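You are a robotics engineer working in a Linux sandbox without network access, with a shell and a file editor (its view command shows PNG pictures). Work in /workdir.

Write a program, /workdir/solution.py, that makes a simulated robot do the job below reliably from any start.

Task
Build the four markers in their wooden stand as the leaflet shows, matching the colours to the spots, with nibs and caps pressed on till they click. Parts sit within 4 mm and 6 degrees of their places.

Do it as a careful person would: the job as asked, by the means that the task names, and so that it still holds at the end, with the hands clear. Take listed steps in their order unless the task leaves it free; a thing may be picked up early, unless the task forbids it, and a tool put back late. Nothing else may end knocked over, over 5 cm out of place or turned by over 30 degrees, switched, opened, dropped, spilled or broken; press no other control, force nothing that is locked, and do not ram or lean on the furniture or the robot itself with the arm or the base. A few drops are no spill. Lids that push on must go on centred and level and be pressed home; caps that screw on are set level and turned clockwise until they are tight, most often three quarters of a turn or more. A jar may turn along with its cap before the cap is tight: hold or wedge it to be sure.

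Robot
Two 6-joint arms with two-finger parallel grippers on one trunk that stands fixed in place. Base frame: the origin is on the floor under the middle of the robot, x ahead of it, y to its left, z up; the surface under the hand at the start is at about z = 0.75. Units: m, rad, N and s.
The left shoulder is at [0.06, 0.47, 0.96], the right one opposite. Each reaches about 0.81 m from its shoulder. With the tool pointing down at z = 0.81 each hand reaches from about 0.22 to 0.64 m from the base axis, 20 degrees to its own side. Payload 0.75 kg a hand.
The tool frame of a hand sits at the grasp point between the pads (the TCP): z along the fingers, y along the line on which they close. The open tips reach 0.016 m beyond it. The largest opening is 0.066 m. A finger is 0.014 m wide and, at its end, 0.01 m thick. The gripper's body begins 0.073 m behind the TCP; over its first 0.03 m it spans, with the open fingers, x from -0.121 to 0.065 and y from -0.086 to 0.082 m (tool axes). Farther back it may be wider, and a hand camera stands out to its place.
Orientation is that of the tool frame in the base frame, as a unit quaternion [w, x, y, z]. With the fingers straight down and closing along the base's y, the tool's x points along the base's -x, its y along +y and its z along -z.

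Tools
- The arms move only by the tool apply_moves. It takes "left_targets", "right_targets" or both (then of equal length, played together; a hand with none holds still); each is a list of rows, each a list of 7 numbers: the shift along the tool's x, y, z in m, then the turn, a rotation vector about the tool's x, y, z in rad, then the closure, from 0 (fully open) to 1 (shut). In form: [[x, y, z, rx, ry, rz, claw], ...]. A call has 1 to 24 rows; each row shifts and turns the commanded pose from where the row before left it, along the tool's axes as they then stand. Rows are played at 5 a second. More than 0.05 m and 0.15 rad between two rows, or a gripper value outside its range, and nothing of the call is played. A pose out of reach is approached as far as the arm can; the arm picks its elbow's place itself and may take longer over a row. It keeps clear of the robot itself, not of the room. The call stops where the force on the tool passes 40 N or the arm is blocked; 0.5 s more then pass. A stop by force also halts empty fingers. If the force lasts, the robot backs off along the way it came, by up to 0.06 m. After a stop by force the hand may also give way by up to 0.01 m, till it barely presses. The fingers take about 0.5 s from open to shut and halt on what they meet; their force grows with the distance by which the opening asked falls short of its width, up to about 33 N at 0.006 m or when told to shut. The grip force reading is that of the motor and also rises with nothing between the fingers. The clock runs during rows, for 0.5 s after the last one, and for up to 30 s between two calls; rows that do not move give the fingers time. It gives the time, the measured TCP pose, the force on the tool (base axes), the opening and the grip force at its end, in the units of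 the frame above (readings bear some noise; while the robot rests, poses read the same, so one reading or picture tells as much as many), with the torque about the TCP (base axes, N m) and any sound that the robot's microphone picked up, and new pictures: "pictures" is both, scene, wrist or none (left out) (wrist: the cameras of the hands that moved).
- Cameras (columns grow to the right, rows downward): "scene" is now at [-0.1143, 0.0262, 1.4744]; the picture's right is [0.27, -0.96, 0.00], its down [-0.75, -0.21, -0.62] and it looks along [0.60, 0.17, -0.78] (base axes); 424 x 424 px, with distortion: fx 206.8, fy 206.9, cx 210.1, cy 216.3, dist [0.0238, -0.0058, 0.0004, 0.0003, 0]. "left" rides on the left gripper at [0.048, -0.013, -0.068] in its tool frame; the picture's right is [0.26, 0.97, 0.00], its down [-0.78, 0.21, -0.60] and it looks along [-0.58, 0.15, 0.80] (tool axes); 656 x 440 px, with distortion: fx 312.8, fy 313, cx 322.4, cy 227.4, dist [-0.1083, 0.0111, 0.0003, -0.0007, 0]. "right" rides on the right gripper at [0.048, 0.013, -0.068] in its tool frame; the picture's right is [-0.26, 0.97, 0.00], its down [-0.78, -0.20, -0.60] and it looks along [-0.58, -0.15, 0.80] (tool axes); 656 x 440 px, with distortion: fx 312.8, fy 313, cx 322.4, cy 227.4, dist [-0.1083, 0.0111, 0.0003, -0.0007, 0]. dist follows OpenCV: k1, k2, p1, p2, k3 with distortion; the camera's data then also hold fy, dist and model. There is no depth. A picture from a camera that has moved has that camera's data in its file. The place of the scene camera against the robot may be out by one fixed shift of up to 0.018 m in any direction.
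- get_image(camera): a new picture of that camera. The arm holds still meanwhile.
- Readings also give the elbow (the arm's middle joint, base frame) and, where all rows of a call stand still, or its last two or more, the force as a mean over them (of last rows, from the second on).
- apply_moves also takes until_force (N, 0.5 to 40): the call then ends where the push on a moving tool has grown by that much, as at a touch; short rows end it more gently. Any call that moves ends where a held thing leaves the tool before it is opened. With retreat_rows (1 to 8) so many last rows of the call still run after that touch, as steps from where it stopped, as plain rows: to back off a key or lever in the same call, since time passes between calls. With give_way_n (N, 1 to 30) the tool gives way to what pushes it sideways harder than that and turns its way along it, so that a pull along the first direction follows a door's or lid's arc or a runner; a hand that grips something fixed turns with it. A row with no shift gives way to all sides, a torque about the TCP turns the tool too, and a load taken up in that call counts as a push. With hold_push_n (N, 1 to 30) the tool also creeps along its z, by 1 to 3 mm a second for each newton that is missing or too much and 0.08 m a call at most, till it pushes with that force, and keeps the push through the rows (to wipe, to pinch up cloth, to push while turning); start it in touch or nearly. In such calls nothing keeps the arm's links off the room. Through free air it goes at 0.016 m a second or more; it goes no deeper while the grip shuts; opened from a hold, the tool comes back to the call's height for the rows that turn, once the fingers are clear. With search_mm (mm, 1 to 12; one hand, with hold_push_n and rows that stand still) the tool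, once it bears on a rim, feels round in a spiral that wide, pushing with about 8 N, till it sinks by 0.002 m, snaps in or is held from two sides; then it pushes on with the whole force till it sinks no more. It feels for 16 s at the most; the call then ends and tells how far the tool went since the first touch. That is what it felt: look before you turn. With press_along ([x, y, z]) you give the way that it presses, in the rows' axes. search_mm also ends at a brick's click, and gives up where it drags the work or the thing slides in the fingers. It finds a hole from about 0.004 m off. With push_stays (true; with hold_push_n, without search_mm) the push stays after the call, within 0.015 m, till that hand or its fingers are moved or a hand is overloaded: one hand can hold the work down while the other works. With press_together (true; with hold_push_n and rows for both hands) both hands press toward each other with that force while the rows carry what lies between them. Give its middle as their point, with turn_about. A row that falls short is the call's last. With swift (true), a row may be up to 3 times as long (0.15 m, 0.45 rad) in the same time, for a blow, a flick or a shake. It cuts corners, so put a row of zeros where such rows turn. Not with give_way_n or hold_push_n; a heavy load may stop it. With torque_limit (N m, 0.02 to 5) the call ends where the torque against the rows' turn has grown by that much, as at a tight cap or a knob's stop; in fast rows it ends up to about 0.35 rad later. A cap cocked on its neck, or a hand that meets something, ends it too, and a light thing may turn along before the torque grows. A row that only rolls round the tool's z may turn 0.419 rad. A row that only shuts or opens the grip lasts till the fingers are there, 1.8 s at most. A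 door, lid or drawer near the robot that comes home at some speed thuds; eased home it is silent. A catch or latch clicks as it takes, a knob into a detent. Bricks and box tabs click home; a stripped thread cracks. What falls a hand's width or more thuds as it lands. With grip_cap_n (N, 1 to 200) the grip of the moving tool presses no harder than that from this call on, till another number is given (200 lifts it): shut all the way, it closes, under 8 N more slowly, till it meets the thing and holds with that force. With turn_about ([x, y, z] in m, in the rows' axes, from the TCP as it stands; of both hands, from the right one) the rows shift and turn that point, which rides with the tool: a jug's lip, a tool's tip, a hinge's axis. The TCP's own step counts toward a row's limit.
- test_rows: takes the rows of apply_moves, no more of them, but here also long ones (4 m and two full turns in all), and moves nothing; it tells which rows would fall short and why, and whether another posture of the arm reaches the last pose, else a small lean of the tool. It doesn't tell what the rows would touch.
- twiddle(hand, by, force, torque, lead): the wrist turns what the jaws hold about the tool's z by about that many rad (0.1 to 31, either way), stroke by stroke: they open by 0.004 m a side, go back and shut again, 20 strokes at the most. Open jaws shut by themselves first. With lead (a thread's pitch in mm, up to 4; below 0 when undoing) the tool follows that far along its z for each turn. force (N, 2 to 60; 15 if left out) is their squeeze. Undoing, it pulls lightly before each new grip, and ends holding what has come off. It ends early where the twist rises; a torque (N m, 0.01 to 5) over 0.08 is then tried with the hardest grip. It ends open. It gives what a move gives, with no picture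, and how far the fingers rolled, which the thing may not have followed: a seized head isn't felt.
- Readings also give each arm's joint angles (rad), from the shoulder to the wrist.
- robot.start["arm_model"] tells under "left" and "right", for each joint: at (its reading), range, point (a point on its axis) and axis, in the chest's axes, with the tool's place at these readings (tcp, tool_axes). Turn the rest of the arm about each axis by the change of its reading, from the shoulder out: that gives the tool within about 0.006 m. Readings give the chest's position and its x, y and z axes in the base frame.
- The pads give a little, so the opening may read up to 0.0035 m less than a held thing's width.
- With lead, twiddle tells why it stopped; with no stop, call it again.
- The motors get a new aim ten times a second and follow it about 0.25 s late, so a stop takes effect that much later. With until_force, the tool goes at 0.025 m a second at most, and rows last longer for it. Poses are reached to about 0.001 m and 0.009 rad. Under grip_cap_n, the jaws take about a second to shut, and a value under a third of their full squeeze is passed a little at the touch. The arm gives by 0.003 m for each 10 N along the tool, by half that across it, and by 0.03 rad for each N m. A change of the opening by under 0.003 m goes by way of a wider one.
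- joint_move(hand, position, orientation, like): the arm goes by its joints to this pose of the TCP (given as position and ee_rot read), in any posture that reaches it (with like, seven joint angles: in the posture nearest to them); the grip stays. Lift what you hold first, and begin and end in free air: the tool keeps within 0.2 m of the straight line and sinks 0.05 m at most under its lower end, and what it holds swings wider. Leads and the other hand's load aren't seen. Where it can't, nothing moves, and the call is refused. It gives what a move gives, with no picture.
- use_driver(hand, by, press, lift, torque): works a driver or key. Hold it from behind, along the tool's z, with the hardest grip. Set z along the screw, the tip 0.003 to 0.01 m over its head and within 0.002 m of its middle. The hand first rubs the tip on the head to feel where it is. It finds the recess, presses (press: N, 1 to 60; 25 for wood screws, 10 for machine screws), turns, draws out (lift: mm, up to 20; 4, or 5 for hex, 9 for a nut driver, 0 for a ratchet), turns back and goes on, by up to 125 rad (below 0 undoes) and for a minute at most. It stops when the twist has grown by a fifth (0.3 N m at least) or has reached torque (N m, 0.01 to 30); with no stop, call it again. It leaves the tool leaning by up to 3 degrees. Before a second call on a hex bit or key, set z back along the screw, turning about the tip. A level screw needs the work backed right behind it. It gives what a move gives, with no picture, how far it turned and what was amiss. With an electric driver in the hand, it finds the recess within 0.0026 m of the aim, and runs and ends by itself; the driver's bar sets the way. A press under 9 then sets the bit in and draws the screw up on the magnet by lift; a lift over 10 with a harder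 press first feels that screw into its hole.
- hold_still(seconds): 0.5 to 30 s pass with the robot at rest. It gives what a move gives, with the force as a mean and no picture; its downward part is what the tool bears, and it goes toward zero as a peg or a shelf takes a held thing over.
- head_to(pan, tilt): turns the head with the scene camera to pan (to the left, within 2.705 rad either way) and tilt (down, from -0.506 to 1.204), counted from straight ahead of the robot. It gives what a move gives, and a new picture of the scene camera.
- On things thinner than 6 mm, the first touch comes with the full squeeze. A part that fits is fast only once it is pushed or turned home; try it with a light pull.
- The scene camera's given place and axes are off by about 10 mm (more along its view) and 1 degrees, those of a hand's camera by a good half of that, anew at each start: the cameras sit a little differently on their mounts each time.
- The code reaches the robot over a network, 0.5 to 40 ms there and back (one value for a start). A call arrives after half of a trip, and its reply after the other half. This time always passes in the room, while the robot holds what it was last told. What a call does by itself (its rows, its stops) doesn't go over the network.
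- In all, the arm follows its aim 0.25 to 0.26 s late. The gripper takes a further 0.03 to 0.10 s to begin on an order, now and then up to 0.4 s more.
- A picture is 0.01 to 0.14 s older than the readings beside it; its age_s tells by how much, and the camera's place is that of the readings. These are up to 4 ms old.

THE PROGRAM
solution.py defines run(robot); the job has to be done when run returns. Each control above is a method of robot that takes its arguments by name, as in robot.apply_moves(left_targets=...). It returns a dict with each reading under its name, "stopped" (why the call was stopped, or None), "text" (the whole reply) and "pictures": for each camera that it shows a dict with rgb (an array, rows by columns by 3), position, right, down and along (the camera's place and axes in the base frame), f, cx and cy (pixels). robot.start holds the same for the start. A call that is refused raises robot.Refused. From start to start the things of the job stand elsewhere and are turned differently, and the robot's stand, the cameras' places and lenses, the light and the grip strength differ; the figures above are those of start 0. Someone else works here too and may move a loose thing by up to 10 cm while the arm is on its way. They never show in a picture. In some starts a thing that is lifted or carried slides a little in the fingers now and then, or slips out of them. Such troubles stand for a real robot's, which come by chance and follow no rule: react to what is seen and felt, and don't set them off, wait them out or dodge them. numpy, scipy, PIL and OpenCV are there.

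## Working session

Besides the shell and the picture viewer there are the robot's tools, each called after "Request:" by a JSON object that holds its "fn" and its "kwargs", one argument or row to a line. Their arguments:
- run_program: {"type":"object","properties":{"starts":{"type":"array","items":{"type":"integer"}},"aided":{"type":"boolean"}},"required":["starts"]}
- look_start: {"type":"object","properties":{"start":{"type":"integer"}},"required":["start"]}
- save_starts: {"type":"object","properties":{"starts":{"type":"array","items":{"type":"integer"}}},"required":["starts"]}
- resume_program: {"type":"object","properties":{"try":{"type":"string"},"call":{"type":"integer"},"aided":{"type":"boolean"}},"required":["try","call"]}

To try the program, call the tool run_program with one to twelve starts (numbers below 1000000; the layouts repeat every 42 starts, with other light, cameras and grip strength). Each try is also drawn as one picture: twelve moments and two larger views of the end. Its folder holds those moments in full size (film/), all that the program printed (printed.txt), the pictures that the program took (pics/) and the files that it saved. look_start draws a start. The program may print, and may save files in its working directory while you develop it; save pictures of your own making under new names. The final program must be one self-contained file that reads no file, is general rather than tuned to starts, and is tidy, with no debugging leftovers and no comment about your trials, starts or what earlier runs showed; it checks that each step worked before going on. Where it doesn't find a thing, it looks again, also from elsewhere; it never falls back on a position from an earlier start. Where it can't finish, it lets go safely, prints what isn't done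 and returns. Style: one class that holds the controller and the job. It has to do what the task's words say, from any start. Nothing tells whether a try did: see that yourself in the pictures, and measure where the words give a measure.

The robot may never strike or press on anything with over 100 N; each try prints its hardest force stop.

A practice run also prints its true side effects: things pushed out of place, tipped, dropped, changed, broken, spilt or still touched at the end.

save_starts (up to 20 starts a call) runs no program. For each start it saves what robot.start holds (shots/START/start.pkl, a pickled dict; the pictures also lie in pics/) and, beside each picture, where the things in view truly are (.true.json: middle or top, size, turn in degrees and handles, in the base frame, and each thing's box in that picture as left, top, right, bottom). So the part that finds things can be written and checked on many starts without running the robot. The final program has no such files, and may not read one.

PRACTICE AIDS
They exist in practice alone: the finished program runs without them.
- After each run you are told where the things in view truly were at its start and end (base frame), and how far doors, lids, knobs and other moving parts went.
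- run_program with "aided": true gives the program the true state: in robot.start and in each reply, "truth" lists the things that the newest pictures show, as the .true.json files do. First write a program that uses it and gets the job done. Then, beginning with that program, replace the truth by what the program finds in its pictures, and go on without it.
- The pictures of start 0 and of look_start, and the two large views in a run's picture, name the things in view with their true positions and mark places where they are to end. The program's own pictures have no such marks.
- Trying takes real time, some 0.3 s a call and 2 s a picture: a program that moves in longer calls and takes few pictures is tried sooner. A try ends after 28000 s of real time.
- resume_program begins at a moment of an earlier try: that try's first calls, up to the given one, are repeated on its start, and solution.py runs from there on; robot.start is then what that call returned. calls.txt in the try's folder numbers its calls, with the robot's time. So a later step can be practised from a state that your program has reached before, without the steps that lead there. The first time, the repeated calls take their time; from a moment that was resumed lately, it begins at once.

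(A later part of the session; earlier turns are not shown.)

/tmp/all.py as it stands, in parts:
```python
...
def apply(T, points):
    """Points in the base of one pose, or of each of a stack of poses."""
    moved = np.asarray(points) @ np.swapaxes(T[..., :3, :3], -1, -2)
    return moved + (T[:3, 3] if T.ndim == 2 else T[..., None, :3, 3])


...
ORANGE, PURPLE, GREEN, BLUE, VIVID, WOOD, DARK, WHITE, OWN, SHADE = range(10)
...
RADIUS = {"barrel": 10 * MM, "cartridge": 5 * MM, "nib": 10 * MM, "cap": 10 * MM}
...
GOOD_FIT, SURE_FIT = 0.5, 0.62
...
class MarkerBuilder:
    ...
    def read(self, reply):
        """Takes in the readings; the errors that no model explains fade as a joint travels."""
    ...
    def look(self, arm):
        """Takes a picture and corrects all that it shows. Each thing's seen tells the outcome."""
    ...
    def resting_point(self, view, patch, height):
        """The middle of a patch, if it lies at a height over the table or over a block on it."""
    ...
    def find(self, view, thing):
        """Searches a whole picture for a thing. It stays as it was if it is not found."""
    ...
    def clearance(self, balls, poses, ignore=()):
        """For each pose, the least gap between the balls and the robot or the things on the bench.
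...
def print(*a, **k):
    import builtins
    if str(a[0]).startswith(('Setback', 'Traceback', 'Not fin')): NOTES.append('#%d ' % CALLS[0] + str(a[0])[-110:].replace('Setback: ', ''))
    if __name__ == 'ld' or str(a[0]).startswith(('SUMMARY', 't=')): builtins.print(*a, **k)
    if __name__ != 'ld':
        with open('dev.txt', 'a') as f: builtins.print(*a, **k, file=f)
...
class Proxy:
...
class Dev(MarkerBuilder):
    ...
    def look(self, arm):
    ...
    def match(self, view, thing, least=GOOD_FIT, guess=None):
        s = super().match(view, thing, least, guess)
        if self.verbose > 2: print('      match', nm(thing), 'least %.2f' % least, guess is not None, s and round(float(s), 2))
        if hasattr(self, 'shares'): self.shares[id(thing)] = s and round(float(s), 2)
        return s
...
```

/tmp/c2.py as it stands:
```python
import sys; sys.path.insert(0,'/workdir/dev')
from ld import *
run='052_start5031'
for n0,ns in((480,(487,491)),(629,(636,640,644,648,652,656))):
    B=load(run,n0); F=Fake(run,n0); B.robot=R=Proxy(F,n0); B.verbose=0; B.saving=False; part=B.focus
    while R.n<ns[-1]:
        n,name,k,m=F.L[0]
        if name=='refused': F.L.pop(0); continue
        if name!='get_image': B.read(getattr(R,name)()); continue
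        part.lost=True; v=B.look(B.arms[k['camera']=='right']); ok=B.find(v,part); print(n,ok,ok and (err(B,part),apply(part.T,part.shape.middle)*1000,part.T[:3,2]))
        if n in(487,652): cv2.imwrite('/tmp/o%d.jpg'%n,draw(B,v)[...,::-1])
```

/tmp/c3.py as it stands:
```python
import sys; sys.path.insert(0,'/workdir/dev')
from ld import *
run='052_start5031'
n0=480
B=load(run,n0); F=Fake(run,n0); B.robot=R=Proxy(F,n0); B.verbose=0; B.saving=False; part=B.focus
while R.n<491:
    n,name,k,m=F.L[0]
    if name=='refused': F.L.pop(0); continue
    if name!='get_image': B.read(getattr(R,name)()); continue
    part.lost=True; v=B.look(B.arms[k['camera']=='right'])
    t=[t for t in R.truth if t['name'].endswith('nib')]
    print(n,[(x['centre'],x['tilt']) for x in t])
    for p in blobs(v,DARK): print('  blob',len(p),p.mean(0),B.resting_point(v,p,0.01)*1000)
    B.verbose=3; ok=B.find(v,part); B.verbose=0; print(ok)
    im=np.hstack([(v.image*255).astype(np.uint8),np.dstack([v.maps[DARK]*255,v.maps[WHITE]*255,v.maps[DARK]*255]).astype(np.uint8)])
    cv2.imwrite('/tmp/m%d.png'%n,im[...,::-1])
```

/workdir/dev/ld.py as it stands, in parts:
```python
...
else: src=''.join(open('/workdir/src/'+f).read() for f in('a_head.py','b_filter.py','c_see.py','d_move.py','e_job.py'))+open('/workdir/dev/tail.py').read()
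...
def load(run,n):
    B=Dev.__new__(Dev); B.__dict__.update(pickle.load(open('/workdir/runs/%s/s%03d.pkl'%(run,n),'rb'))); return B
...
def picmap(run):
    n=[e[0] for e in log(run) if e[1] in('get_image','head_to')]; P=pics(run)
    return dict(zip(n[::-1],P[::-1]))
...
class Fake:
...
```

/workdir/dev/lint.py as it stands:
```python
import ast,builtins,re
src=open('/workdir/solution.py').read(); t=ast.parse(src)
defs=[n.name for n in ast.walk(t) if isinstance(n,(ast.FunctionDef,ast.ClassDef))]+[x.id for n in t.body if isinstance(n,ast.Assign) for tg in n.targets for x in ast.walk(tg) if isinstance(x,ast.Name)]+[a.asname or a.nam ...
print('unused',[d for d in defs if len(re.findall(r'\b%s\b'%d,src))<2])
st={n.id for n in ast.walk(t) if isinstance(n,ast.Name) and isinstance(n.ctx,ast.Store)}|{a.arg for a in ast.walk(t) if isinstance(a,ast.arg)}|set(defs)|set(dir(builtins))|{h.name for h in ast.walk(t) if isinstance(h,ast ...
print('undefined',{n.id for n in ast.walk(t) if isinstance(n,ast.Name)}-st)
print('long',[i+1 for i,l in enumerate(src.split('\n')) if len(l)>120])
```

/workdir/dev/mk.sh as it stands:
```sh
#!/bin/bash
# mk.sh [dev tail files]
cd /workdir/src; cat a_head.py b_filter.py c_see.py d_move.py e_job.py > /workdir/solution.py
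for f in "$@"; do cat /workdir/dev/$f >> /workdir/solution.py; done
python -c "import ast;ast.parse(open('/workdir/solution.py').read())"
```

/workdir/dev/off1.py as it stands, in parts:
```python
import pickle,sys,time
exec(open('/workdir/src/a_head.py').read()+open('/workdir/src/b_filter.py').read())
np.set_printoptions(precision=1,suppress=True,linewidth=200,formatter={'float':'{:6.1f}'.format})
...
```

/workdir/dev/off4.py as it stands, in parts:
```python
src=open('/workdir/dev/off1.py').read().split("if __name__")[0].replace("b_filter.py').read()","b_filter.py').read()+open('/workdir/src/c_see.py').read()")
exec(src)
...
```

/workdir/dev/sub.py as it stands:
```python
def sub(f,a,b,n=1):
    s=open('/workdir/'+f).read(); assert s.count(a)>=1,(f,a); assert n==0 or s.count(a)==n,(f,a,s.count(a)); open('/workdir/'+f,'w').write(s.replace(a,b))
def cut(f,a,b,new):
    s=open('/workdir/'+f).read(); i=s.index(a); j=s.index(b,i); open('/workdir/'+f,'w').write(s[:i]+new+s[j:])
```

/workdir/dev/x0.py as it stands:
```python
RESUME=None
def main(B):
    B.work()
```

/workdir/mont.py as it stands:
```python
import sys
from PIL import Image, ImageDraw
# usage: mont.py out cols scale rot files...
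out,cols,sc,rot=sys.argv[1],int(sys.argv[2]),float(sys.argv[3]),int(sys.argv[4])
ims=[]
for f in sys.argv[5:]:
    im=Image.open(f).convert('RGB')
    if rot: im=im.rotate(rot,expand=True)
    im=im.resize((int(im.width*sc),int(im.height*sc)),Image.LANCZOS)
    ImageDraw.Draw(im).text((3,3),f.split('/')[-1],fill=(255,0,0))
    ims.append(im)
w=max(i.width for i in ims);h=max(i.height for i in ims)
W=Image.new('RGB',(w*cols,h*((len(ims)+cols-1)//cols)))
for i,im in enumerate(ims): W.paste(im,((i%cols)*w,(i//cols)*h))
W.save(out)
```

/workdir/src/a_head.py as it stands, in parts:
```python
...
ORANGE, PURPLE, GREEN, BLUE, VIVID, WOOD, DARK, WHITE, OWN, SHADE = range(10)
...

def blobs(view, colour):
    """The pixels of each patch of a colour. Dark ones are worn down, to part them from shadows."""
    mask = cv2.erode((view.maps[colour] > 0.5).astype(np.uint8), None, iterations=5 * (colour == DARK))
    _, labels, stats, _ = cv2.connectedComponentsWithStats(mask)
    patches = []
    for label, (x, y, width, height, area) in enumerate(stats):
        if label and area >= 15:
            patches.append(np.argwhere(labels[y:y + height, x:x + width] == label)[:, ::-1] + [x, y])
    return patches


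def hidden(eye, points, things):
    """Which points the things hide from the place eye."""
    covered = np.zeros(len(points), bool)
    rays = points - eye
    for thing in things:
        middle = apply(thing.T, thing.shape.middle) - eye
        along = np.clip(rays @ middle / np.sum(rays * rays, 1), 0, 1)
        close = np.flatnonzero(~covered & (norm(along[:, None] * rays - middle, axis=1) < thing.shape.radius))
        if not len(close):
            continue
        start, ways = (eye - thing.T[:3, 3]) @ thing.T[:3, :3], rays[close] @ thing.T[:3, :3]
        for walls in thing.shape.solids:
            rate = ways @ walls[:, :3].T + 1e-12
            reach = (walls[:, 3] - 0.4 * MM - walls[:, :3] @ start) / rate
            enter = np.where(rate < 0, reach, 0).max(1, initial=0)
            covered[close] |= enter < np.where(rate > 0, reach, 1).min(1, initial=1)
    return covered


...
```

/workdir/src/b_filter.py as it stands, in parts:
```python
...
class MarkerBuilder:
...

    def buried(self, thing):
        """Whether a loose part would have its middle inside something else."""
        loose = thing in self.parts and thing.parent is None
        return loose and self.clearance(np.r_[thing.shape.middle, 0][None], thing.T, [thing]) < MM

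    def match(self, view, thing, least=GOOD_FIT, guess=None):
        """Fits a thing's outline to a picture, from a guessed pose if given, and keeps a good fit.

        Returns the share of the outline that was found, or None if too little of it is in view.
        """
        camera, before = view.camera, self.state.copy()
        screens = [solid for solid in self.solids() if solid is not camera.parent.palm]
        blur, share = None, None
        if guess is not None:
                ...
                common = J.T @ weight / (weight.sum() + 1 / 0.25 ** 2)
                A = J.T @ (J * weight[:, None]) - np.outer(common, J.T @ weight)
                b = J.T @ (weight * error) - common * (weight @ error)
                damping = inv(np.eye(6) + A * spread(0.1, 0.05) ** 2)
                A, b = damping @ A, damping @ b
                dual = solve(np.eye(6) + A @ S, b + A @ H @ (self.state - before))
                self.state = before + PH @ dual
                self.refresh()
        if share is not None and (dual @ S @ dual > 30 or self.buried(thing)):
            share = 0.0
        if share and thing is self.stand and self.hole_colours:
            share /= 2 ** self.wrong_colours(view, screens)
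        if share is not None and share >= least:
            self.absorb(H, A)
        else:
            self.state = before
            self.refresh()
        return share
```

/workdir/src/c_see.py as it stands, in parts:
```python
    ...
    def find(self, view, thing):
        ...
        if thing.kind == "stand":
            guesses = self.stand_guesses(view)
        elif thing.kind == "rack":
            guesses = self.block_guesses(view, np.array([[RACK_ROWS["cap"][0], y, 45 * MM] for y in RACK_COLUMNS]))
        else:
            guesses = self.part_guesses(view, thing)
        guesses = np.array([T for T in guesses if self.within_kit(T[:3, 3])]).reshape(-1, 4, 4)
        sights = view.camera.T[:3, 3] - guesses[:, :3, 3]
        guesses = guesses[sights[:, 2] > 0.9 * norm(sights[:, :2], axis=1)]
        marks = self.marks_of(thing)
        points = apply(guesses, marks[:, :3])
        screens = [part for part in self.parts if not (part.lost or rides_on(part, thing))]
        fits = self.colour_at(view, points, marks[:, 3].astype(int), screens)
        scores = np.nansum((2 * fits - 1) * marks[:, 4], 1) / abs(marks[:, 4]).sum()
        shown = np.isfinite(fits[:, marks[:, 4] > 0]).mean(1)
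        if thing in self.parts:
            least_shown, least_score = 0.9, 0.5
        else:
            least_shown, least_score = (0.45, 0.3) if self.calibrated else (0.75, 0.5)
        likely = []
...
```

View /tmp/m.jpg

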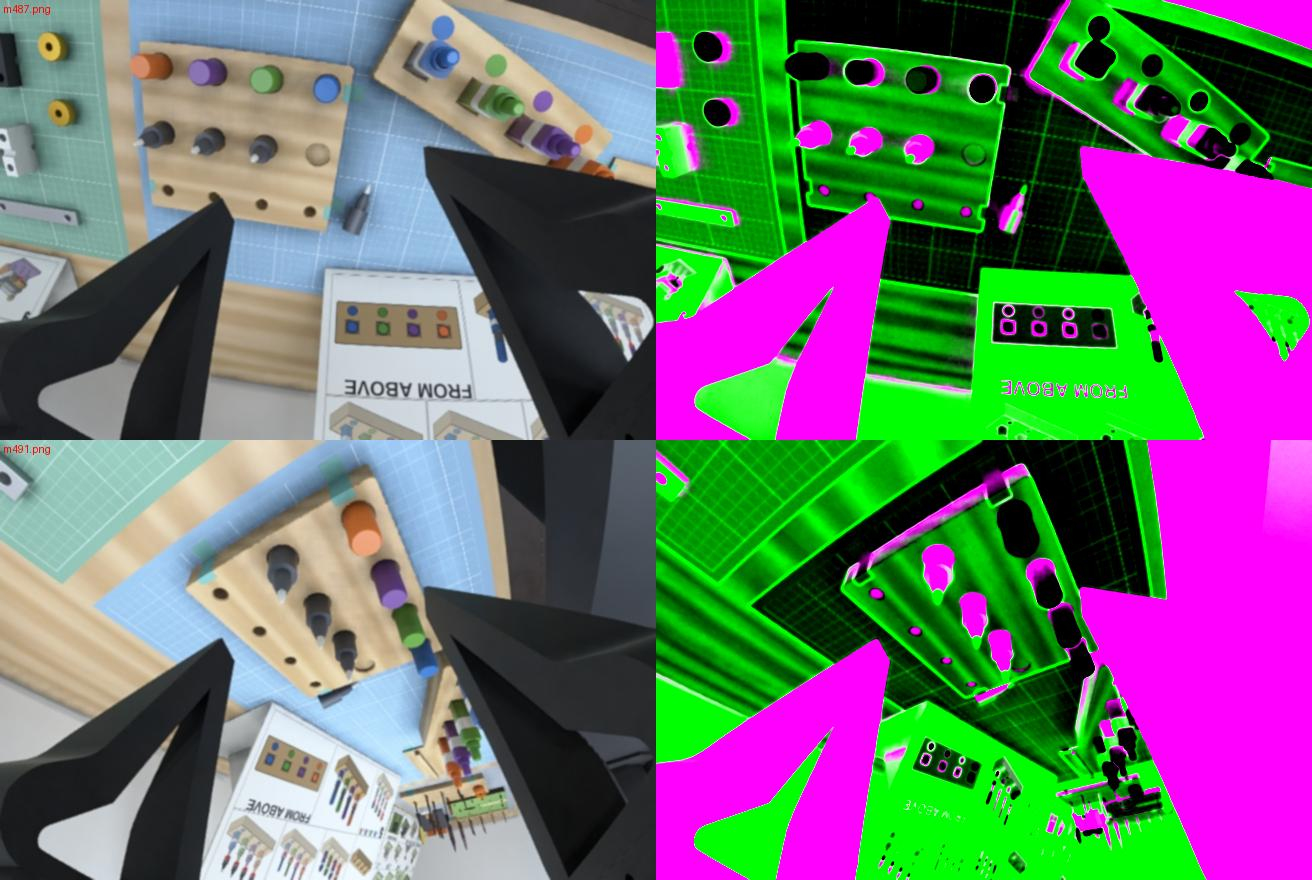

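```bash
cd /workdir/dev; cat sub.py; python - <<'E'
import re
p='/workdir/src/a_head.py'; s=open(p).read()
old=s[s.index('def blobs(view, colour):'):s.index('def hidden(eye')]
new='''def blobs(view, colour):
    """The pixels of each patch of a colour. Dark ones are worn down, to part them from shadows."""
    patches = []
    for wear in (2, 5) if colour == DARK else [0]:
        mask = cv2.erode((view.maps[colour] > 0.5).astype(np.uint8), None, iterations=wear)
        _, labels, stats, _ = cv2.connectedComponentsWithStats(mask)
        for label, (x, y, width, height, area) in enumerate(stats):
            if label and area >= 15:
                patches.append(np.argwhere(labels[y:y + height, x:x + width] == label)[:, ::-1] + [x, y])
    return patches


'''
open(p,'w').write(s.replace(old,new))
E
time python /tmp/c3.py | grep -v blob; python /tmp/c2.py
```

```text
def sub(f,a,b,n=1):
    s=open('/workdir/'+f).read(); assert s.count(a)>=1,(f,a); assert n==0 or s.count(a)==n,(f,a,s.count(a)); open('/workdir/'+f,'w').write(s.replace(a,b))
def cut(f,a,b,new):
    s=open('/workdir/'+f).read(); i=s.index(a); j=s.index(b,i); open('/workdir/'+f,'w').write(s[:i]+new+s[j:])
487 [([0.414, -0.003, 0.759], 108), ([0.36, -0.105, 0.797], 0), ([0.36, -0.155, 0.797], 0), ([0.36, -0.205, 0.797], 0)]
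      match nib least inf True 0.0
      match nib least inf True 0.0
      match nib least inf True 0.83
      match nib least inf True 0.41
      match nib least inf True 0.22
      match nib least inf True 0.0
      match nib least inf True 0.0
      match nib least inf True 0.0
      match nib least 0.55 True 0.83
True
491 [([0.414, -0.003, 0.759], 108), ([0.36, -0.105, 0.797], 0), ([0.36, -0.155, 0.797], 0), ([0.36, -0.205, 0.797], 0)]
      match nib least inf True 0.0
      match nib least inf True 0.0
      match nib least inf True 0.0
      match nib least inf True 0.0
      match nib least inf True 0.0
      match nib least inf True 0.0
      match nib least inf True 0.0
      match nib least inf True 0.44
      match nib least 0.61 True 0.44
False
487 True ('nib e[0.5 3.0 -0.9] z-18 t108', array([414.5, 0.0, 758.1]), array([-1.0, 0.2, -0.2]))
491 False False
636 False False
640 False False
644 True ('nib e[1.0 3.1 -1.7] z-18 t108', array([415.0, 0.1, 757.3]), array([-1.0, 0.2, -0.2]))
648 False False
652 False False
656 True ('nib e[-125.5 -83.8 -7.1] z-18 t108', array([288.5, -86.8, 751.9]), array([-0.1, -1.0, -0.2]))
real	0m8.530s
user	0m10.152s
sys	0m0.188s
```

```bash
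cd /workdir/dev; sed -i 's/if n in(487,652)/if n in(636,640,648,652,656)/' /tmp/c2.py; python /tmp/c2.py >/dev/null; cd /workdir; python mont.py /tmp/m.jpg 3 0.45 0 /tmp/o636.jpg /tmp/o640.jpg /tmp/o648.jpg /tmp/o652.jpg /tmp/o656.jpg
```

```text
(no output)
```

View /tmp/m.jpg

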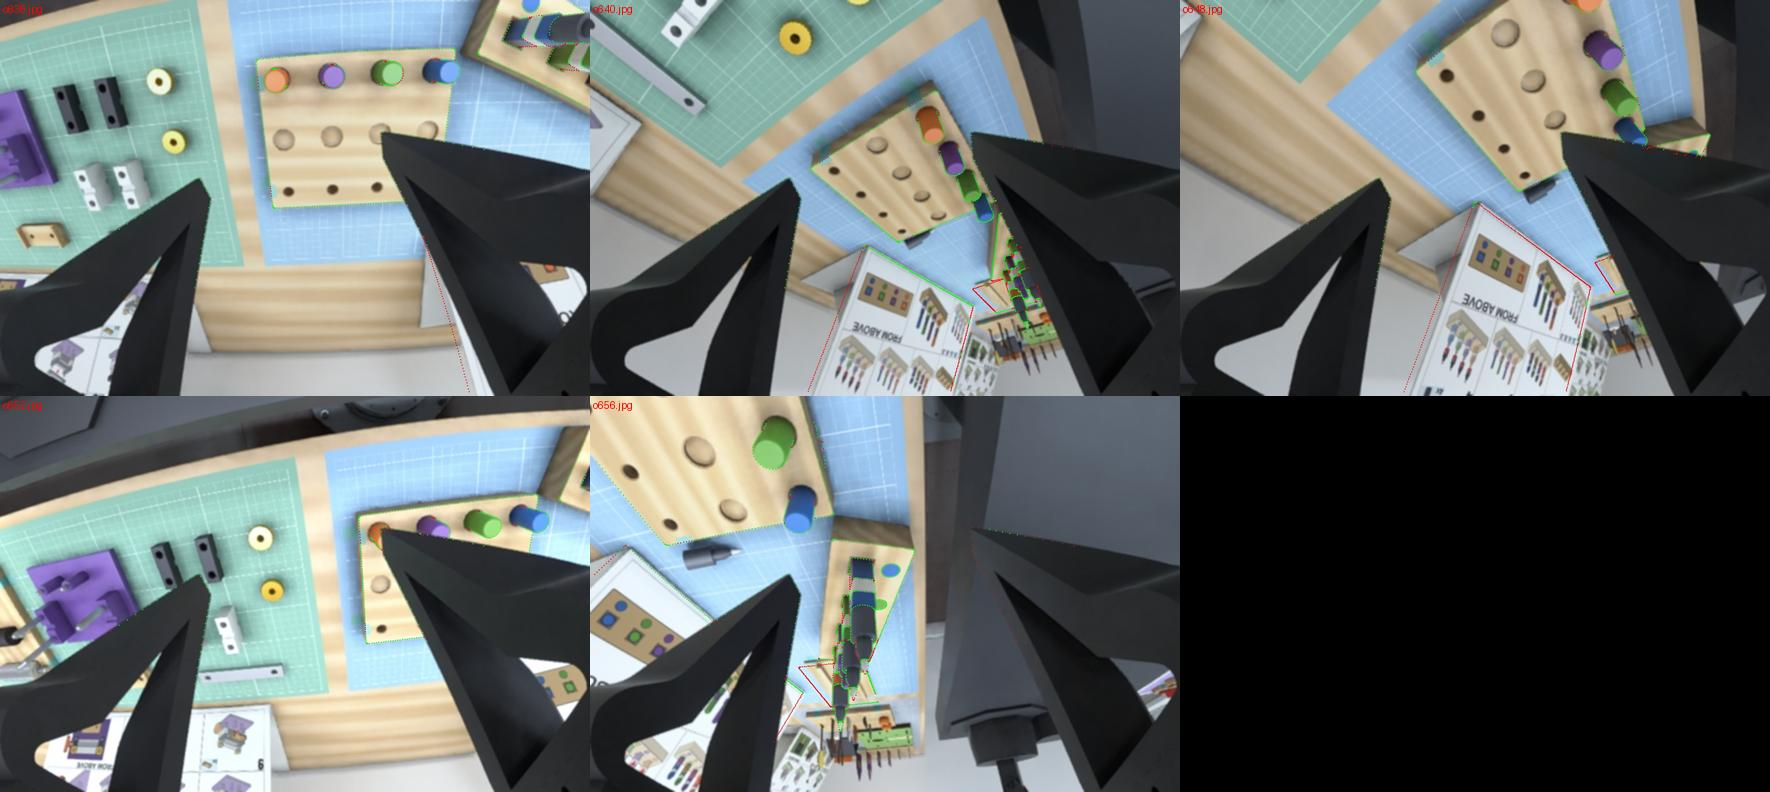

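```bash
cd /workdir/dev; cat > /tmp/c4.py <<'E'
import sys; sys.path.insert(0,'/workdir/dev')
from ld import *
run='052_start5031'
n0=629
B=load(run,n0); F=Fake(run,n0); B.robot=R=Proxy(F,n0); B.verbose=0; B.saving=False; part=B.focus
om=Dev.match
def m(self,view,thing,least=GOOD_FIT,guess=None):
    s=om(self,view,thing,least,guess)
    if guess is not None and thing is part and DBG: print('   guess',apply(guess,thing.shape.middle)*1000,guess[:3,2],'least %.2f'%least,s)
    return s
Dev.match=m; DBG=0
while R.n<656:
    n,name,k,mm=F.L[0]
    if name=='refused': F.L.pop(0); continue
    if name!='get_image': B.read(getattr(R,name)()); continue
    part.lost=True; v=B.look(B.arms[k['camera']=='right'])
    if n in (656,648):
        for p in blobs(v,DARK): print('  blob',len(p),p.mean(0),B.resting_point(v,p,0.01)*1000)
        DBG=1; print(B.find(v,part)); DBG=0
        im=np.hstack([(v.image*255).astype(np.uint8),np.dstack([v.maps[DARK]*255,v.maps[WHITE]*255,v.maps[DARK]*255]).astype(np.uint8)])
        cv2.imwrite('/tmp/m%d.png'%n,im[...,::-1])
E
python /tmp/c4.py
```

```text
  blob 433 [310.2 32.7] [394.7 -223.0 760.0]
  blob 58645 [575.7 237.1] [69.8 1384.5 766.1]
  blob 282 [458.2 45.7] [306.7 -162.6 784.7]
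  blob 57 [296.3 83.5] [419.9 -205.9 784.7]
  blob 31 [331.7 128.0] [419.2 -158.2 784.7]
  blob 16 [360.0 164.5] [418.7 -110.5 784.7]
  blob 419 [31.2 192.0] [736.9 -287.1 760.0]
  blob 286 [398.4 210.4] [421.0 -3.8 760.0]
  blob 29336 [126.3 336.4] [1256.6 77.3 760.0]
  blob 86 [323.2 237.5] [521.5 -17.6 760.0]
  blob 734 [296.3 295.0] [642.0 80.1 760.0]
  blob 392 [492.0 373.0] [476.0 954.7 760.0]
  blob 38 [451.3 377.0] [596.4 856.7 760.0]
  blob 54896 [578.0 237.7] [57.4 1445.1 766.5]
  blob 23 [454.6 49.9] [310.0 -161.1 784.7]
  blob 25788 [124.6 338.0] [1270.1 79.2 760.0]
  blob 31 [394.6 213.0] [426.6 -2.4 760.0]
  blob 282 [295.3 294.9] [642.1 77.8 760.0]
  blob 86 [494.7 373.1] [468.7 961.9 760.0]
   guess [424.8 -2.7 760.0] [1.0 0.2 0.0] least inf 0.46645372888556064
   guess [419.4 -4.7 760.0] [0.9 0.5 0.0] least inf 0.5082812227213173
   guess [403.5 -221.4 760.0] [1.0 0.2 0.0] least inf 0.0
   guess [434.4 2.1 760.0] [0.9 0.5 0.0] least inf 0.49674039808722775
   guess [385.8 -221.4 760.0] [-1.0 0.2 0.0] least inf 0.0
   guess [414.5 -223.0 760.0] [1.0 -0.0 0.0] least inf 0.0
   guess [396.5 -223.0 760.0] [-1.0 0.0 0.0] least inf 0.34157620939164857
   guess [392.9 -223.0 760.0] [1.0 -0.0 0.0] least inf 0.0
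   guess [419.4 -4.7 760.0] [0.9 0.5 0.0] least 0.59 0.5082812227213173
False
  blob 233 [249.9 44.8] [281.8 -91.1 760.0]
  blob 112897 [519.3 203.2] [-692.4 1207.3 787.0]
  blob 49 [45.1 83.9] [411.8 -105.1 784.7]
  blob 1798 [312.0 149.3] [253.3 -1.3 760.0]
  blob 24 [89.3 142.0] [411.1 -58.0 784.7]
  blob 391 [126.8 170.9] [419.6 -8.9 760.0]
  blob 125 [300.1 184.4] [265.5 3.3 796.0]
  blob 28927 [125.9 337.0] [900.5 621.5 760.0]
  blob 1805 [298.2 273.2] [292.0 142.8 796.0]
  blob 348 [277.7 339.0] [377.1 407.8 775.0]
  blob 30 [220.5 378.4] [618.8 730.8 760.0]
  blob 411 [280.9 390.7] [497.1 966.7 760.0]
  blob 44 [232.8 390.6] [645.9 905.8 760.0]
  blob 29 [298.6 406.9] [507.3 1366.8 760.0]
  blob 109881 [520.6 200.5] [-692.1 1187.0 787.5]
  blob 1126 [311.6 149.2] [253.7 -1.5 760.0]
  blob 65 [125.0 170.1] [420.6 -10.1 760.0]
  blob 25350 [124.1 338.7] [914.5 632.4 760.0]
  blob 1116 [298.7 271.2] [290.4 137.1 796.0]
  blob 99 [278.0 337.8] [374.5 398.7 775.0]
  blob 145 [281.6 391.4] [497.1 976.3 760.0]
   guess [281.8 -71.3 760.0] [0.0 1.0 0.0] least inf 0.0
   guess [234.7 5.5 760.0] [-0.9 0.3 0.0] least inf 0.0
   guess [281.8 -92.9 760.0] [0.0 1.0 0.0] least inf 0.0
   guess [428.0 -5.8 760.0] [0.9 0.3 0.0] least inf 0.0
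   guess [281.8 -89.3 760.0] [0.0 -1.0 0.0] least inf 0.0
   guess [439.1 -5.5 760.0] [1.0 0.2 0.0] least inf 0.0
   guess [233.5 -1.3 760.0] [-1.0 0.0 0.0] least inf 0.0
   guess [272.8 2.2 760.0] [1.0 0.2 0.0] least inf None
   guess [281.8 -71.3 760.0] [0.0 1.0 0.0] least 0.56 0.0
False
```

View /tmp/m656.png

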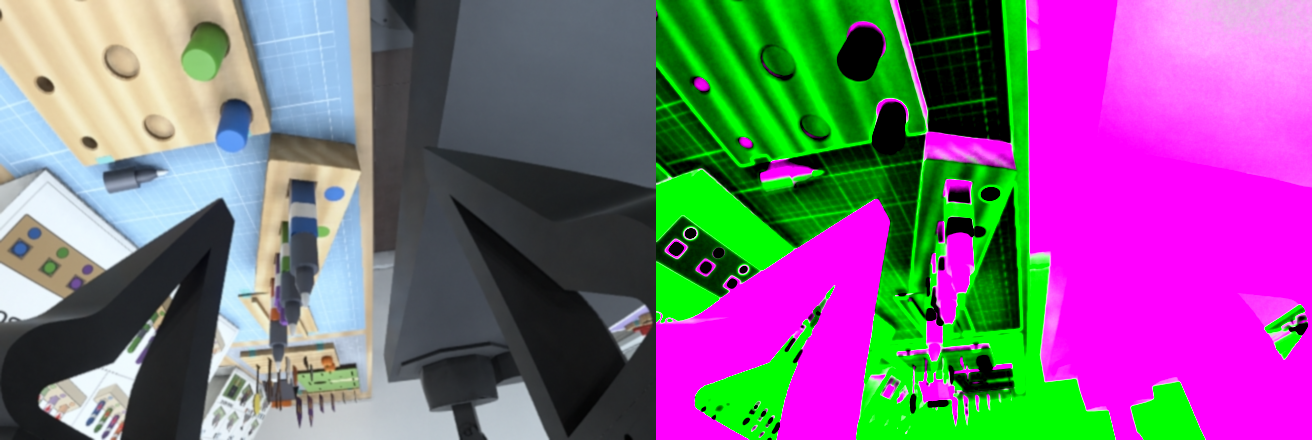

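```bash
cd /workdir/dev; python - <<'E'
from sub import *
cut('src/b_filter.py','    def buried(self, thing):','    def match(','''    def buried(self, part, poses):
        """For each pose, whether a part would be half inside something else."""
        return self.clearance(np.r_[part.shape.middle, 0.6 * RADIUS[part.kind]][None], poses, [part]) < 0

''')
sub('src/b_filter.py','''        if share is not None and (dual @ S @ dual > 30 or self.buried(thing)):
''','''        loose = thing in self.parts and thing.parent is None
        if share is not None and (dual @ S @ dual > 30 or loose and self.buried(thing, thing.T)):
''')
sub('src/c_see.py','''        guesses = guesses[sights[:, 2] > 0.9 * norm(sights[:, :2], axis=1)]
''','''        guesses = guesses[sights[:, 2] > 0.9 * norm(sights[:, :2], axis=1)]
        if thing in self.parts and self.calibrated:
            guesses = guesses[~self.buried(thing, guesses)]
''')
E
python /tmp/c4.py | grep -v blob; python /tmp/c2.py
```

```text
   guess [424.8 -2.7 760.0] [1.0 0.2 0.0] least inf 0.46645372888556064
   guess [419.4 -4.7 760.0] [0.9 0.5 0.0] least inf 0.5082812227213173
   guess [434.4 2.1 760.0] [0.9 0.5 0.0] least inf 0.49674039808722775
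   guess [419.7 3.4 760.0] [-0.8 0.6 0.0] least inf 0.6384048775288399
   guess [431.1 5.4 760.0] [0.5 0.9 0.0] least inf 0.4702547545583548
   guess [393.0 -225.8 777.0] [0.0 0.0 1.0] least inf 0.16634703482796503
   guess [414.2 -226.4 760.0] [1.0 -0.2 0.0] least inf 0.0
   guess [418.3 -208.0 801.7] [0.0 0.0 1.0] least inf 0.1552699046372499
   guess [419.7 3.4 760.0] [-0.8 0.6 0.0] least 0.64 0.6384048775288399
False
   guess [428.0 -5.8 760.0] [0.9 0.3 0.0] least inf 0.0
   guess [439.1 -5.5 760.0] [1.0 0.2 0.0] least inf 0.0
   guess [417.8 -8.6 760.0] [1.0 -0.2 0.0] least inf 0.48117357779057474
   guess [429.5 -11.6 760.0] [1.0 -0.2 0.0] least inf 0.0
   guess [234.7 -8.0 760.0] [-0.9 -0.3 0.0] least inf 0.0
   guess [419.3 -11.2 760.0] [0.8 0.6 0.0] least inf 0.4126141329004374
   guess [417.8 -8.6 760.0] [1.0 -0.2 0.0] least 0.60 0.48117357779057474
False
487 True ('nib e[0.5 3.0 -0.9] z-18 t108', array([414.5, 0.0, 758.1]), array([-1.0, 0.2, -0.2]))
491 False False
636 False False
640 False False
644 True ('nib e[1.0 3.1 -1.7] z-18 t108', array([415.0, 0.1, 757.3]), array([-1.0, 0.2, -0.2]))
648 True ('nib e[1.5 9.6 -5.7] z-18 t108', array([415.5, 6.6, 753.3]), array([-0.9, 0.3, -0.3]))
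652 False False
656 False False
```

```bash
cd /workdir/dev; ./mk.sh; python lint.py; ./mk.sh tail.py x0.py
```

```text
unused ['run', '__init__', 'ORANGE', 'PURPLE', 'GREEN', 'BLUE']
undefined set()
long []
```

Request:
{"fn": "run_program", "kwargs": {
  "starts": [5028,5062,5162,5037,5098,5113],
  "aided": true
}}

```text
start 5028: the program ran to its end; ended at 1023 s after 703 calls; force stops 0; side effects: none; picture: runs/056_start5028/film.png
truly, at the start (base frame, m): marker stand middle [0.384, 0.057, 0.768], turned 100.0 degrees; orange marker barrel middle [0.359, 0.274, 0.775], turned -94.0 degrees; orange ink cartridge middle [0.42, -0.155, 0.802], turned -90.0 degrees; purple marker barrel middle [0.362, 0.371, 0.775], turned -93.0 degrees; purple ink cartridge middle [0.42, -0.255, 0.802], turned -90.0 degrees; green marker barrel middle [0.362, 0.225, 0.775], turned -90.0 degrees; green ink cartridge middle [0.42, -0.105, 0.802], turned -90.0 degrees; blue marker barrel middle [0.363, 0.321, 0.775], turned -82.0 degrees; blue ink cartridge middle [0.42, -0.205, 0.802], turned -90.0 degrees; marker nib middle [0.36, -0.105, 0.797], turned -90.0 degrees; orange round cap middle [0.3, -0.255, 0.789], turned -90.0 degrees; marker nib middle [0.36, -0.155, 0.797], turned -90.0 degrees; purple round cap middle [0.3, -0.205, 0.789], turned -90.0 degrees; marker nib middle [0.36, -0.205, 0.797], turned -90.0 degrees; green round cap middle [0.3, -0.155, 0.789], turned -90.0 degrees; marker nib middle [0.36, -0.255, 0.797], turned -90.0 degrees
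truly, at the end (base frame, m): marker stand middle [0.384, 0.056, 0.768], turned 100.0 degrees; orange marker barrel middle [0.391, -0.025, 0.802], turned -170.0 degrees; purple marker barrel middle [0.382, 0.028, 0.802], turned -170.0 degrees; green marker barrel middle [0.373, 0.082, 0.802], turned -170.0 degrees; blue marker barrel middle [0.363, 0.134, 0.802], turned -170.0 degrees; marker nib middle [0.391, -0.025, 0.865], turned 175.0 degrees; orange round cap middle [0.391, -0.025, 0.883], turned 70.0 degrees; marker nib middle [0.382, 0.028, 0.865], turned 58.0 degrees; purple round cap middle [0.382, 0.028, 0.883], turned 70.0 degrees; marker nib middle [0.363, 0.134, 0.865], turned 160.0 degrees; green round cap middle [0.373, 0.082, 0.883], turned 71.0 degrees; marker nib middle [0.373, 0.082, 0.865], turned 86.0 degrees; blue round cap middle [0.363, 0.134, 0.883], turned -79.0 degrees; wooden pumpkin middle [0.31, 0.59, 0.775], turned -90.0 degrees; wooden pumpkin middle [0.31, 0.53, 0.775], turned -90.0 degrees; plywood gravestone middle [0.358, 0.602, 0.779], turned -90.0 degrees
SUMMARY ['#480 the nib did not go in']
t=1023 calls=703 cpu=160

start 5062: the program ran to its end; ended at 943 s after 663 calls; force stops 0; side effects: none; picture: runs/056_start5062/film.png
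truly, at the start (base frame, m): marker stand middle [0.482, 0.161, 0.768], turned 148.0 degrees; orange marker barrel middle [0.458, 0.361, 0.775], turned -89.0 degrees; orange ink cartridge middle [0.52, -0.055, 0.802], turned -90.0 degrees; purple marker barrel middle [0.46, 0.484, 0.775], turned -94.0 degrees; purple ink cartridge middle [0.52, -0.155, 0.802], turned -90.0 degrees; green marker barrel middle [0.462, 0.325, 0.775], turned -90.0 degrees; green ink cartridge middle [0.52, -0.005, 0.802], turned -90.0 degrees; blue marker barrel middle [0.461, 0.431, 0.775], turned -89.0 degrees; blue ink cartridge middle [0.52, -0.105, 0.802], turned -90.0 degrees; marker nib middle [0.46, -0.005, 0.797], turned -90.0 degrees; orange round cap middle [0.4, -0.155, 0.789], turned -90.0 degrees; marker nib middle [0.46, -0.055, 0.797], turned -90.0 degrees; purple round cap middle [0.4, -0.105, 0.789], turned -90.0 degrees; marker nib middle [0.46, -0.105, 0.797], turned -90.0 degrees; green round cap middle [0.4, -0.055, 0.789], turned -90.0 degrees; marker nib middle [0.46, -0.155, 0.797], turned -90.0 degrees
truly, at the end (base frame, m): marker stand middle [0.482, 0.159, 0.768], turned 148.0 degrees; orange marker barrel middle [0.547, 0.11, 0.802], turned -122.0 degrees; purple marker barrel middle [0.501, 0.138, 0.802], turned -122.0 degrees; green marker barrel middle [0.456, 0.167, 0.802], turned -122.0 degrees; blue marker barrel middle [0.409, 0.195, 0.802], turned -121.0 degrees; marker nib middle [0.409, 0.195, 0.865], turned -77.0 degrees; orange round cap middle [0.547, 0.11, 0.883], turned -77.0 degrees; marker nib middle [0.547, 0.11, 0.865], turned -63.0 degrees; purple round cap middle [0.501, 0.138, 0.883], turned -62.0 degrees; marker nib middle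 [0.501, 0.138, 0.865], turned -137.0 degrees; green round cap middle [0.456, 0.167, 0.883], turned -61.0 degrees; marker nib middle [0.456, 0.167, 0.865], turned -106.0 degrees; blue round cap middle [0.409, 0.195, 0.883], turned -61.0 degrees; wooden pumpkin middle [0.41, 0.63, 0.775], turned -90.0 degrees; crimper frame middle [0.433, -0.535, 0.803], turned -90.0 degrees; plywood bat middle [0.458, 0.622, 0.772], turned -90.0 degrees
SUMMARY ['#497 the nib did not go in']
t=943 calls=663 cpu=145

start 5162: the program ran to its end; ended at 213 s after 169 calls; force stops 0; side effects: none; picture: runs/056_start5162/film.png
truly, at the start (base frame, m): marker stand middle [0.57, -0.004, 0.768], turned 138.0 degrees; orange marker barrel middle [0.511, 0.211, 0.775], turned -89.0 degrees; orange ink cartridge middle [0.57, -0.205, 0.802], turned -90.0 degrees; purple marker barrel middle [0.512, 0.325, 0.775], turned -90.0 degrees; purple ink cartridge middle [0.57, -0.305, 0.802], turned -90.0 degrees; green marker barrel middle [0.512, 0.175, 0.775], turned -90.0 degrees; green ink cartridge middle [0.57, -0.155, 0.802], turned -90.0 degrees; blue marker barrel middle [0.51, 0.282, 0.775], turned -92.0 degrees; blue ink cartridge middle [0.57, -0.255, 0.802], turned -90.0 degrees; marker nib middle [0.51, -0.155, 0.797], turned -90.0 degrees; orange round cap middle [0.45, -0.305, 0.789], turned -90.0 degrees; marker nib middle [0.51, -0.205, 0.797], turned -90.0 degrees; purple round cap middle [0.45, -0.255, 0.789], turned -90.0 degrees; marker nib middle [0.51, -0.255, 0.797], turned -90.0 degrees; green round cap middle [0.45, -0.205, 0.789], turned -90.0 degrees; marker nib middle [0.51, -0.305, 0.797], turned -90.0 degrees
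truly, at the end (base frame, m): marker stand middle [0.57, -0.004, 0.768], turned 138.0 degrees; orange marker barrel middle [0.511, 0.211, 0.775], turned -89.0 degrees; orange ink cartridge middle [0.57, -0.205, 0.802], turned -90.0 degrees; purple marker barrel middle [0.512, 0.325, 0.775], turned -90.0 degrees; purple ink cartridge middle [0.57, -0.305, 0.802], turned -90.0 degrees; green marker barrel middle [0.512, 0.175, 0.775], turned -90.0 degrees; green ink cartridge middle [0.57, -0.155, 0.802], turned -90.0 degrees; blue marker barrel middle [0.51, 0.282, 0.775], turned -92.0 degrees; blue ink cartridge middle [0.57, -0.255, 0.802], turned -90.0 degrees; marker nib middle [0.51, -0.155, 0.797], turned -90.0 degrees; orange round cap middle [0.45, -0.305, 0.789], turned -90.0 degrees; marker nib middle [0.51, -0.205, 0.797], turned -90.0 degrees; purple round cap middle [0.45, -0.255, 0.789], turned -90.0 degrees; marker nib middle [0.51, -0.255, 0.797], turned -90.0 degrees; green round cap middle [0.45, -0.205, 0.789], turned -90.0 degrees; marker nib middle [0.51, -0.305, 0.797], turned -90.0 degrees
SUMMARY ['#41 the two cameras do not agree on the rack', '#83 the two cameras do not agree on the rack', '#125 the two cameras do not agree on the rack', '#167 the two cameras do not agree on the rack', '#167 Not finished, as the kit could not be made out. Not in place: all.']
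t=212 calls=169 cpu=50

start 5037: the program ran to its end; ended at 885 s after 684 calls; force stops 0; side effects: none; picture: runs/056_start5037/film.png
truly, at the start (base frame, m): marker stand middle [0.576, 0.118, 0.768], turned -66.0 degrees; orange marker barrel middle [0.515, 0.324, 0.775], turned -92.0 degrees; orange ink cartridge middle [0.57, -0.105, 0.802], turned -90.0 degrees; purple marker barrel middle [0.508, 0.423, 0.775], turned -91.0 degrees; purple ink cartridge middle [0.57, -0.205, 0.802], turned -90.0 degrees; green marker barrel middle [0.507, 0.267, 0.775], turned -92.0 degrees; blue marker barrel middle [0.507, 0.378, 0.775], turned -89.0 degrees; blue ink cartridge middle [0.57, -0.155, 0.802], turned -90.0 degrees; marker nib middle [0.51, -0.055, 0.797], turned -90.0 degrees; orange round cap middle [0.45, -0.205, 0.789], turned -90.0 degrees; marker nib middle [0.51, -0.105, 0.797], turned -90.0 degrees; purple round cap middle [0.45, -0.155, 0.789], turned -90.0 degrees; marker nib middle [0.51, -0.155, 0.797], turned -90.0 degrees; green round cap middle [0.45, -0.105, 0.789], turned -90.0 degrees; marker nib middle [0.51, -0.205, 0.797], turned -90.0 degrees; blue round cap middle [0.45, -0.055, 0.789], turned -90.0 degrees
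truly, at the end (base frame, m): marker stand middle [0.578, 0.117, 0.768], turned -66.0 degrees; orange marker barrel middle [0.553, 0.195, 0.802], turned -157.0 degrees; orange ink cartridge middle [0.552, 0.195, 0.813], turned -6.0 degrees; purple marker barrel middle [0.574, 0.144, 0.802], turned -67.0 degrees; purple ink cartridge middle [0.444, -0.17, 0.78], turned 91.0 degrees; green marker barrel middle [0.596, 0.096, 0.802], turned -156.0 degrees; green ink cartridge middle [0.596, 0.096, 0.813], turned -48.0 degrees; blue marker barrel middle [0.617, 0.046, 0.802], turned -156.0 degrees; blue ink cartridge middle [0.617, 0.046, 0.813], turned -140.0 degrees; marker nib middle [0.51, -0.055, 0.797], turned -90.0 degrees; orange round cap middle [0.45, -0.205, 0.789], turned -90.0 degrees; marker nib middle [0.51, -0.105, 0.797], turned -90.0 degrees; purple round cap middle [0.45, -0.155, 0.789], turned -91.0 degrees; marker nib middle [0.51, -0.155, 0.797], turned -90.0 degrees; green round cap middle [0.45, -0.105, 0.789], turned -90.0 degrees; marker nib middle [0.51, -0.205, 0.797], turned -90.0 degrees
SUMMARY ['#352 the purple cartridge is not where it was', '#433 the purple cartridge was not found', '#516 the purple cartridge was not found', '#599 the purple cartridge was not found', '#682 the purple cartridge was not found', '#682 any setbacks. Not in place: orange cap, purple cap, green cap, blue cap, nib, nib, nib, nib, purple cartridge.']
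t=885 calls=684 cpu=148

start 5098: the program ran to its end; ended at 958 s after 668 calls; force stops 0; side effects: none; picture: runs/056_start5098/film.png
truly, at the start (base frame, m): marker stand middle [0.391, 0.121, 0.768], turned 52.0 degrees; orange marker barrel middle [0.358, 0.336, 0.775], turned -94.0 degrees; orange ink cartridge middle [0.42, -0.105, 0.802], turned -90.0 degrees; purple marker barrel middle [0.362, 0.425, 0.775], turned -90.0 degrees; purple ink cartridge middle [0.42, -0.205, 0.802], turned -90.0 degrees; green marker barrel middle [0.357, 0.269, 0.775], turned -88.0 degrees; green ink cartridge middle [0.42, -0.055, 0.802], turned -90.0 degrees; blue marker barrel middle [0.361, 0.382, 0.775], turned -84.0 degrees; blue ink cartridge middle [0.42, -0.155, 0.802], turned -90.0 degrees; marker nib middle [0.36, -0.055, 0.797], turned -90.0 degrees; orange round cap middle [0.3, -0.205, 0.789], turned -90.0 degrees; marker nib middle [0.36, -0.105, 0.797], turned -90.0 degrees; purple round cap middle [0.3, -0.155, 0.789], turned -90.0 degrees; marker nib middle [0.36, -0.155, 0.797], turned -90.0 degrees; green round cap middle [0.3, -0.105, 0.789], turned -90.0 degrees; marker nib middle [0.36, -0.205, 0.797], turned -90.0 degrees
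truly, at the end (base frame, m): marker stand middle [0.392, 0.121, 0.768], turned 52.0 degrees; orange marker barrel middle [0.336, 0.061, 0.802], turned -128.0 degrees; purple marker barrel middle [0.369, 0.104, 0.802], turned -128.0 degrees; green marker barrel middle [0.403, 0.147, 0.802], turned -128.0 degrees; blue marker barrel middle [0.435, 0.189, 0.802], turned -128.0 degrees; marker nib middle [0.435, 0.189, 0.865], turned -82.0 degrees; orange round cap middle [0.336, 0.061, 0.883], turned 67.0 degrees; marker nib middle [0.403, 0.147, 0.865], turned 22.0 degrees; purple round cap middle [0.369, 0.104, 0.883], turned -39.0 degrees; marker nib middle [0.336, 0.061, 0.865], turned 51.0 degrees; green round cap middle [0.403, 0.147, 0.883], turned -68.0 degrees; marker nib middle [0.369, 0.104, 0.865], turned 67.0 degrees; blue round cap middle [0.435, 0.189, 0.883], turned -67.0 degrees; wooden pumpkin middle [0.31, 0.58, 0.775], turned -90.0 degrees; plywood bat middle [0.358, 0.572, 0.772], turned -90.0 degrees; plywood ghost middle [0.4, 0.57, 0.788], turned -90.0 degrees
SUMMARY ['#52 the fingers did not close on the green barrel']
t=958 calls=668 cpu=155

start 5113: the program ran to its end; ended at 1015 s after 700 calls; force stops 0; side effects: none; picture: runs/056_start5113/film.png
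truly, at the start (base frame, m): marker stand middle [0.363, 0.122, 0.768], turned 150.0 degrees; orange marker barrel middle [0.362, 0.325, 0.775], turned -90.0 degrees; orange ink cartridge middle [0.42, -0.105, 0.802], turned -90.0 degrees; purple marker barrel middle [0.362, 0.425, 0.775], turned -90.0 degrees; purple ink cartridge middle [0.42, -0.205, 0.802], turned -90.0 degrees; green marker barrel middle [0.364, 0.273, 0.775], turned -87.0 degrees; green ink cartridge middle [0.42, -0.055, 0.802], turned -90.0 degrees; blue marker barrel middle [0.363, 0.385, 0.775], turned -91.0 degrees; blue ink cartridge middle [0.42, -0.155, 0.802], turned -90.0 degrees; marker nib middle [0.36, -0.055, 0.797], turned -90.0 degrees; orange round cap middle [0.3, -0.205, 0.789], turned -90.0 degrees; marker nib middle [0.36, -0.105, 0.797], turned -90.0 degrees; purple round cap middle [0.3, -0.155, 0.789], turned -90.0 degrees; marker nib middle [0.36, -0.155, 0.797], turned -90.0 degrees; green round cap middle [0.3, -0.105, 0.789], turned -90.0 degrees; marker nib middle [0.36, -0.205, 0.797], turned -90.0 degrees
truly, at the end (base frame, m): marker stand middle [0.362, 0.12, 0.768], turned 150.0 degrees; orange marker barrel middle [0.429, 0.073, 0.802], turned -120.0 degrees; purple marker barrel middle [0.382, 0.1, 0.802], turned 61.0 degrees; green marker barrel middle [0.335, 0.126, 0.802], turned -120.0 degrees; blue marker barrel middle [0.287, 0.153, 0.802], turned 150.0 degrees; marker nib middle [0.429, 0.073, 0.865], turned -60.0 degrees; orange round cap middle [0.429, 0.073, 0.883], turned 45.0 degrees; marker nib middle [0.287, 0.153, 0.865], turned 76.0 degrees; purple round cap middle [0.382, 0.1, 0.883], turned 47.0 degrees; marker nib middle [0.335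, 0.126, 0.865], turned 166.0 degrees; green round cap middle [0.335, 0.126, 0.883], turned -45.0 degrees; marker nib middle [0.382, 0.1, 0.865], turned 62.0 degrees; blue round cap middle [0.287, 0.153, 0.883], turned 121.0 degrees; wooden pumpkin middle [0.31, 0.58, 0.775], turned -90.0 degrees; plywood bat middle [0.358, 0.572, 0.772], turned -90.0 degrees; plywood ghost middle [0.4, 0.57, 0.788], turned -90.0 degrees
SUMMARY ['#146 the purple barrel slipped out']
t=1015 calls=700 cpu=150
```

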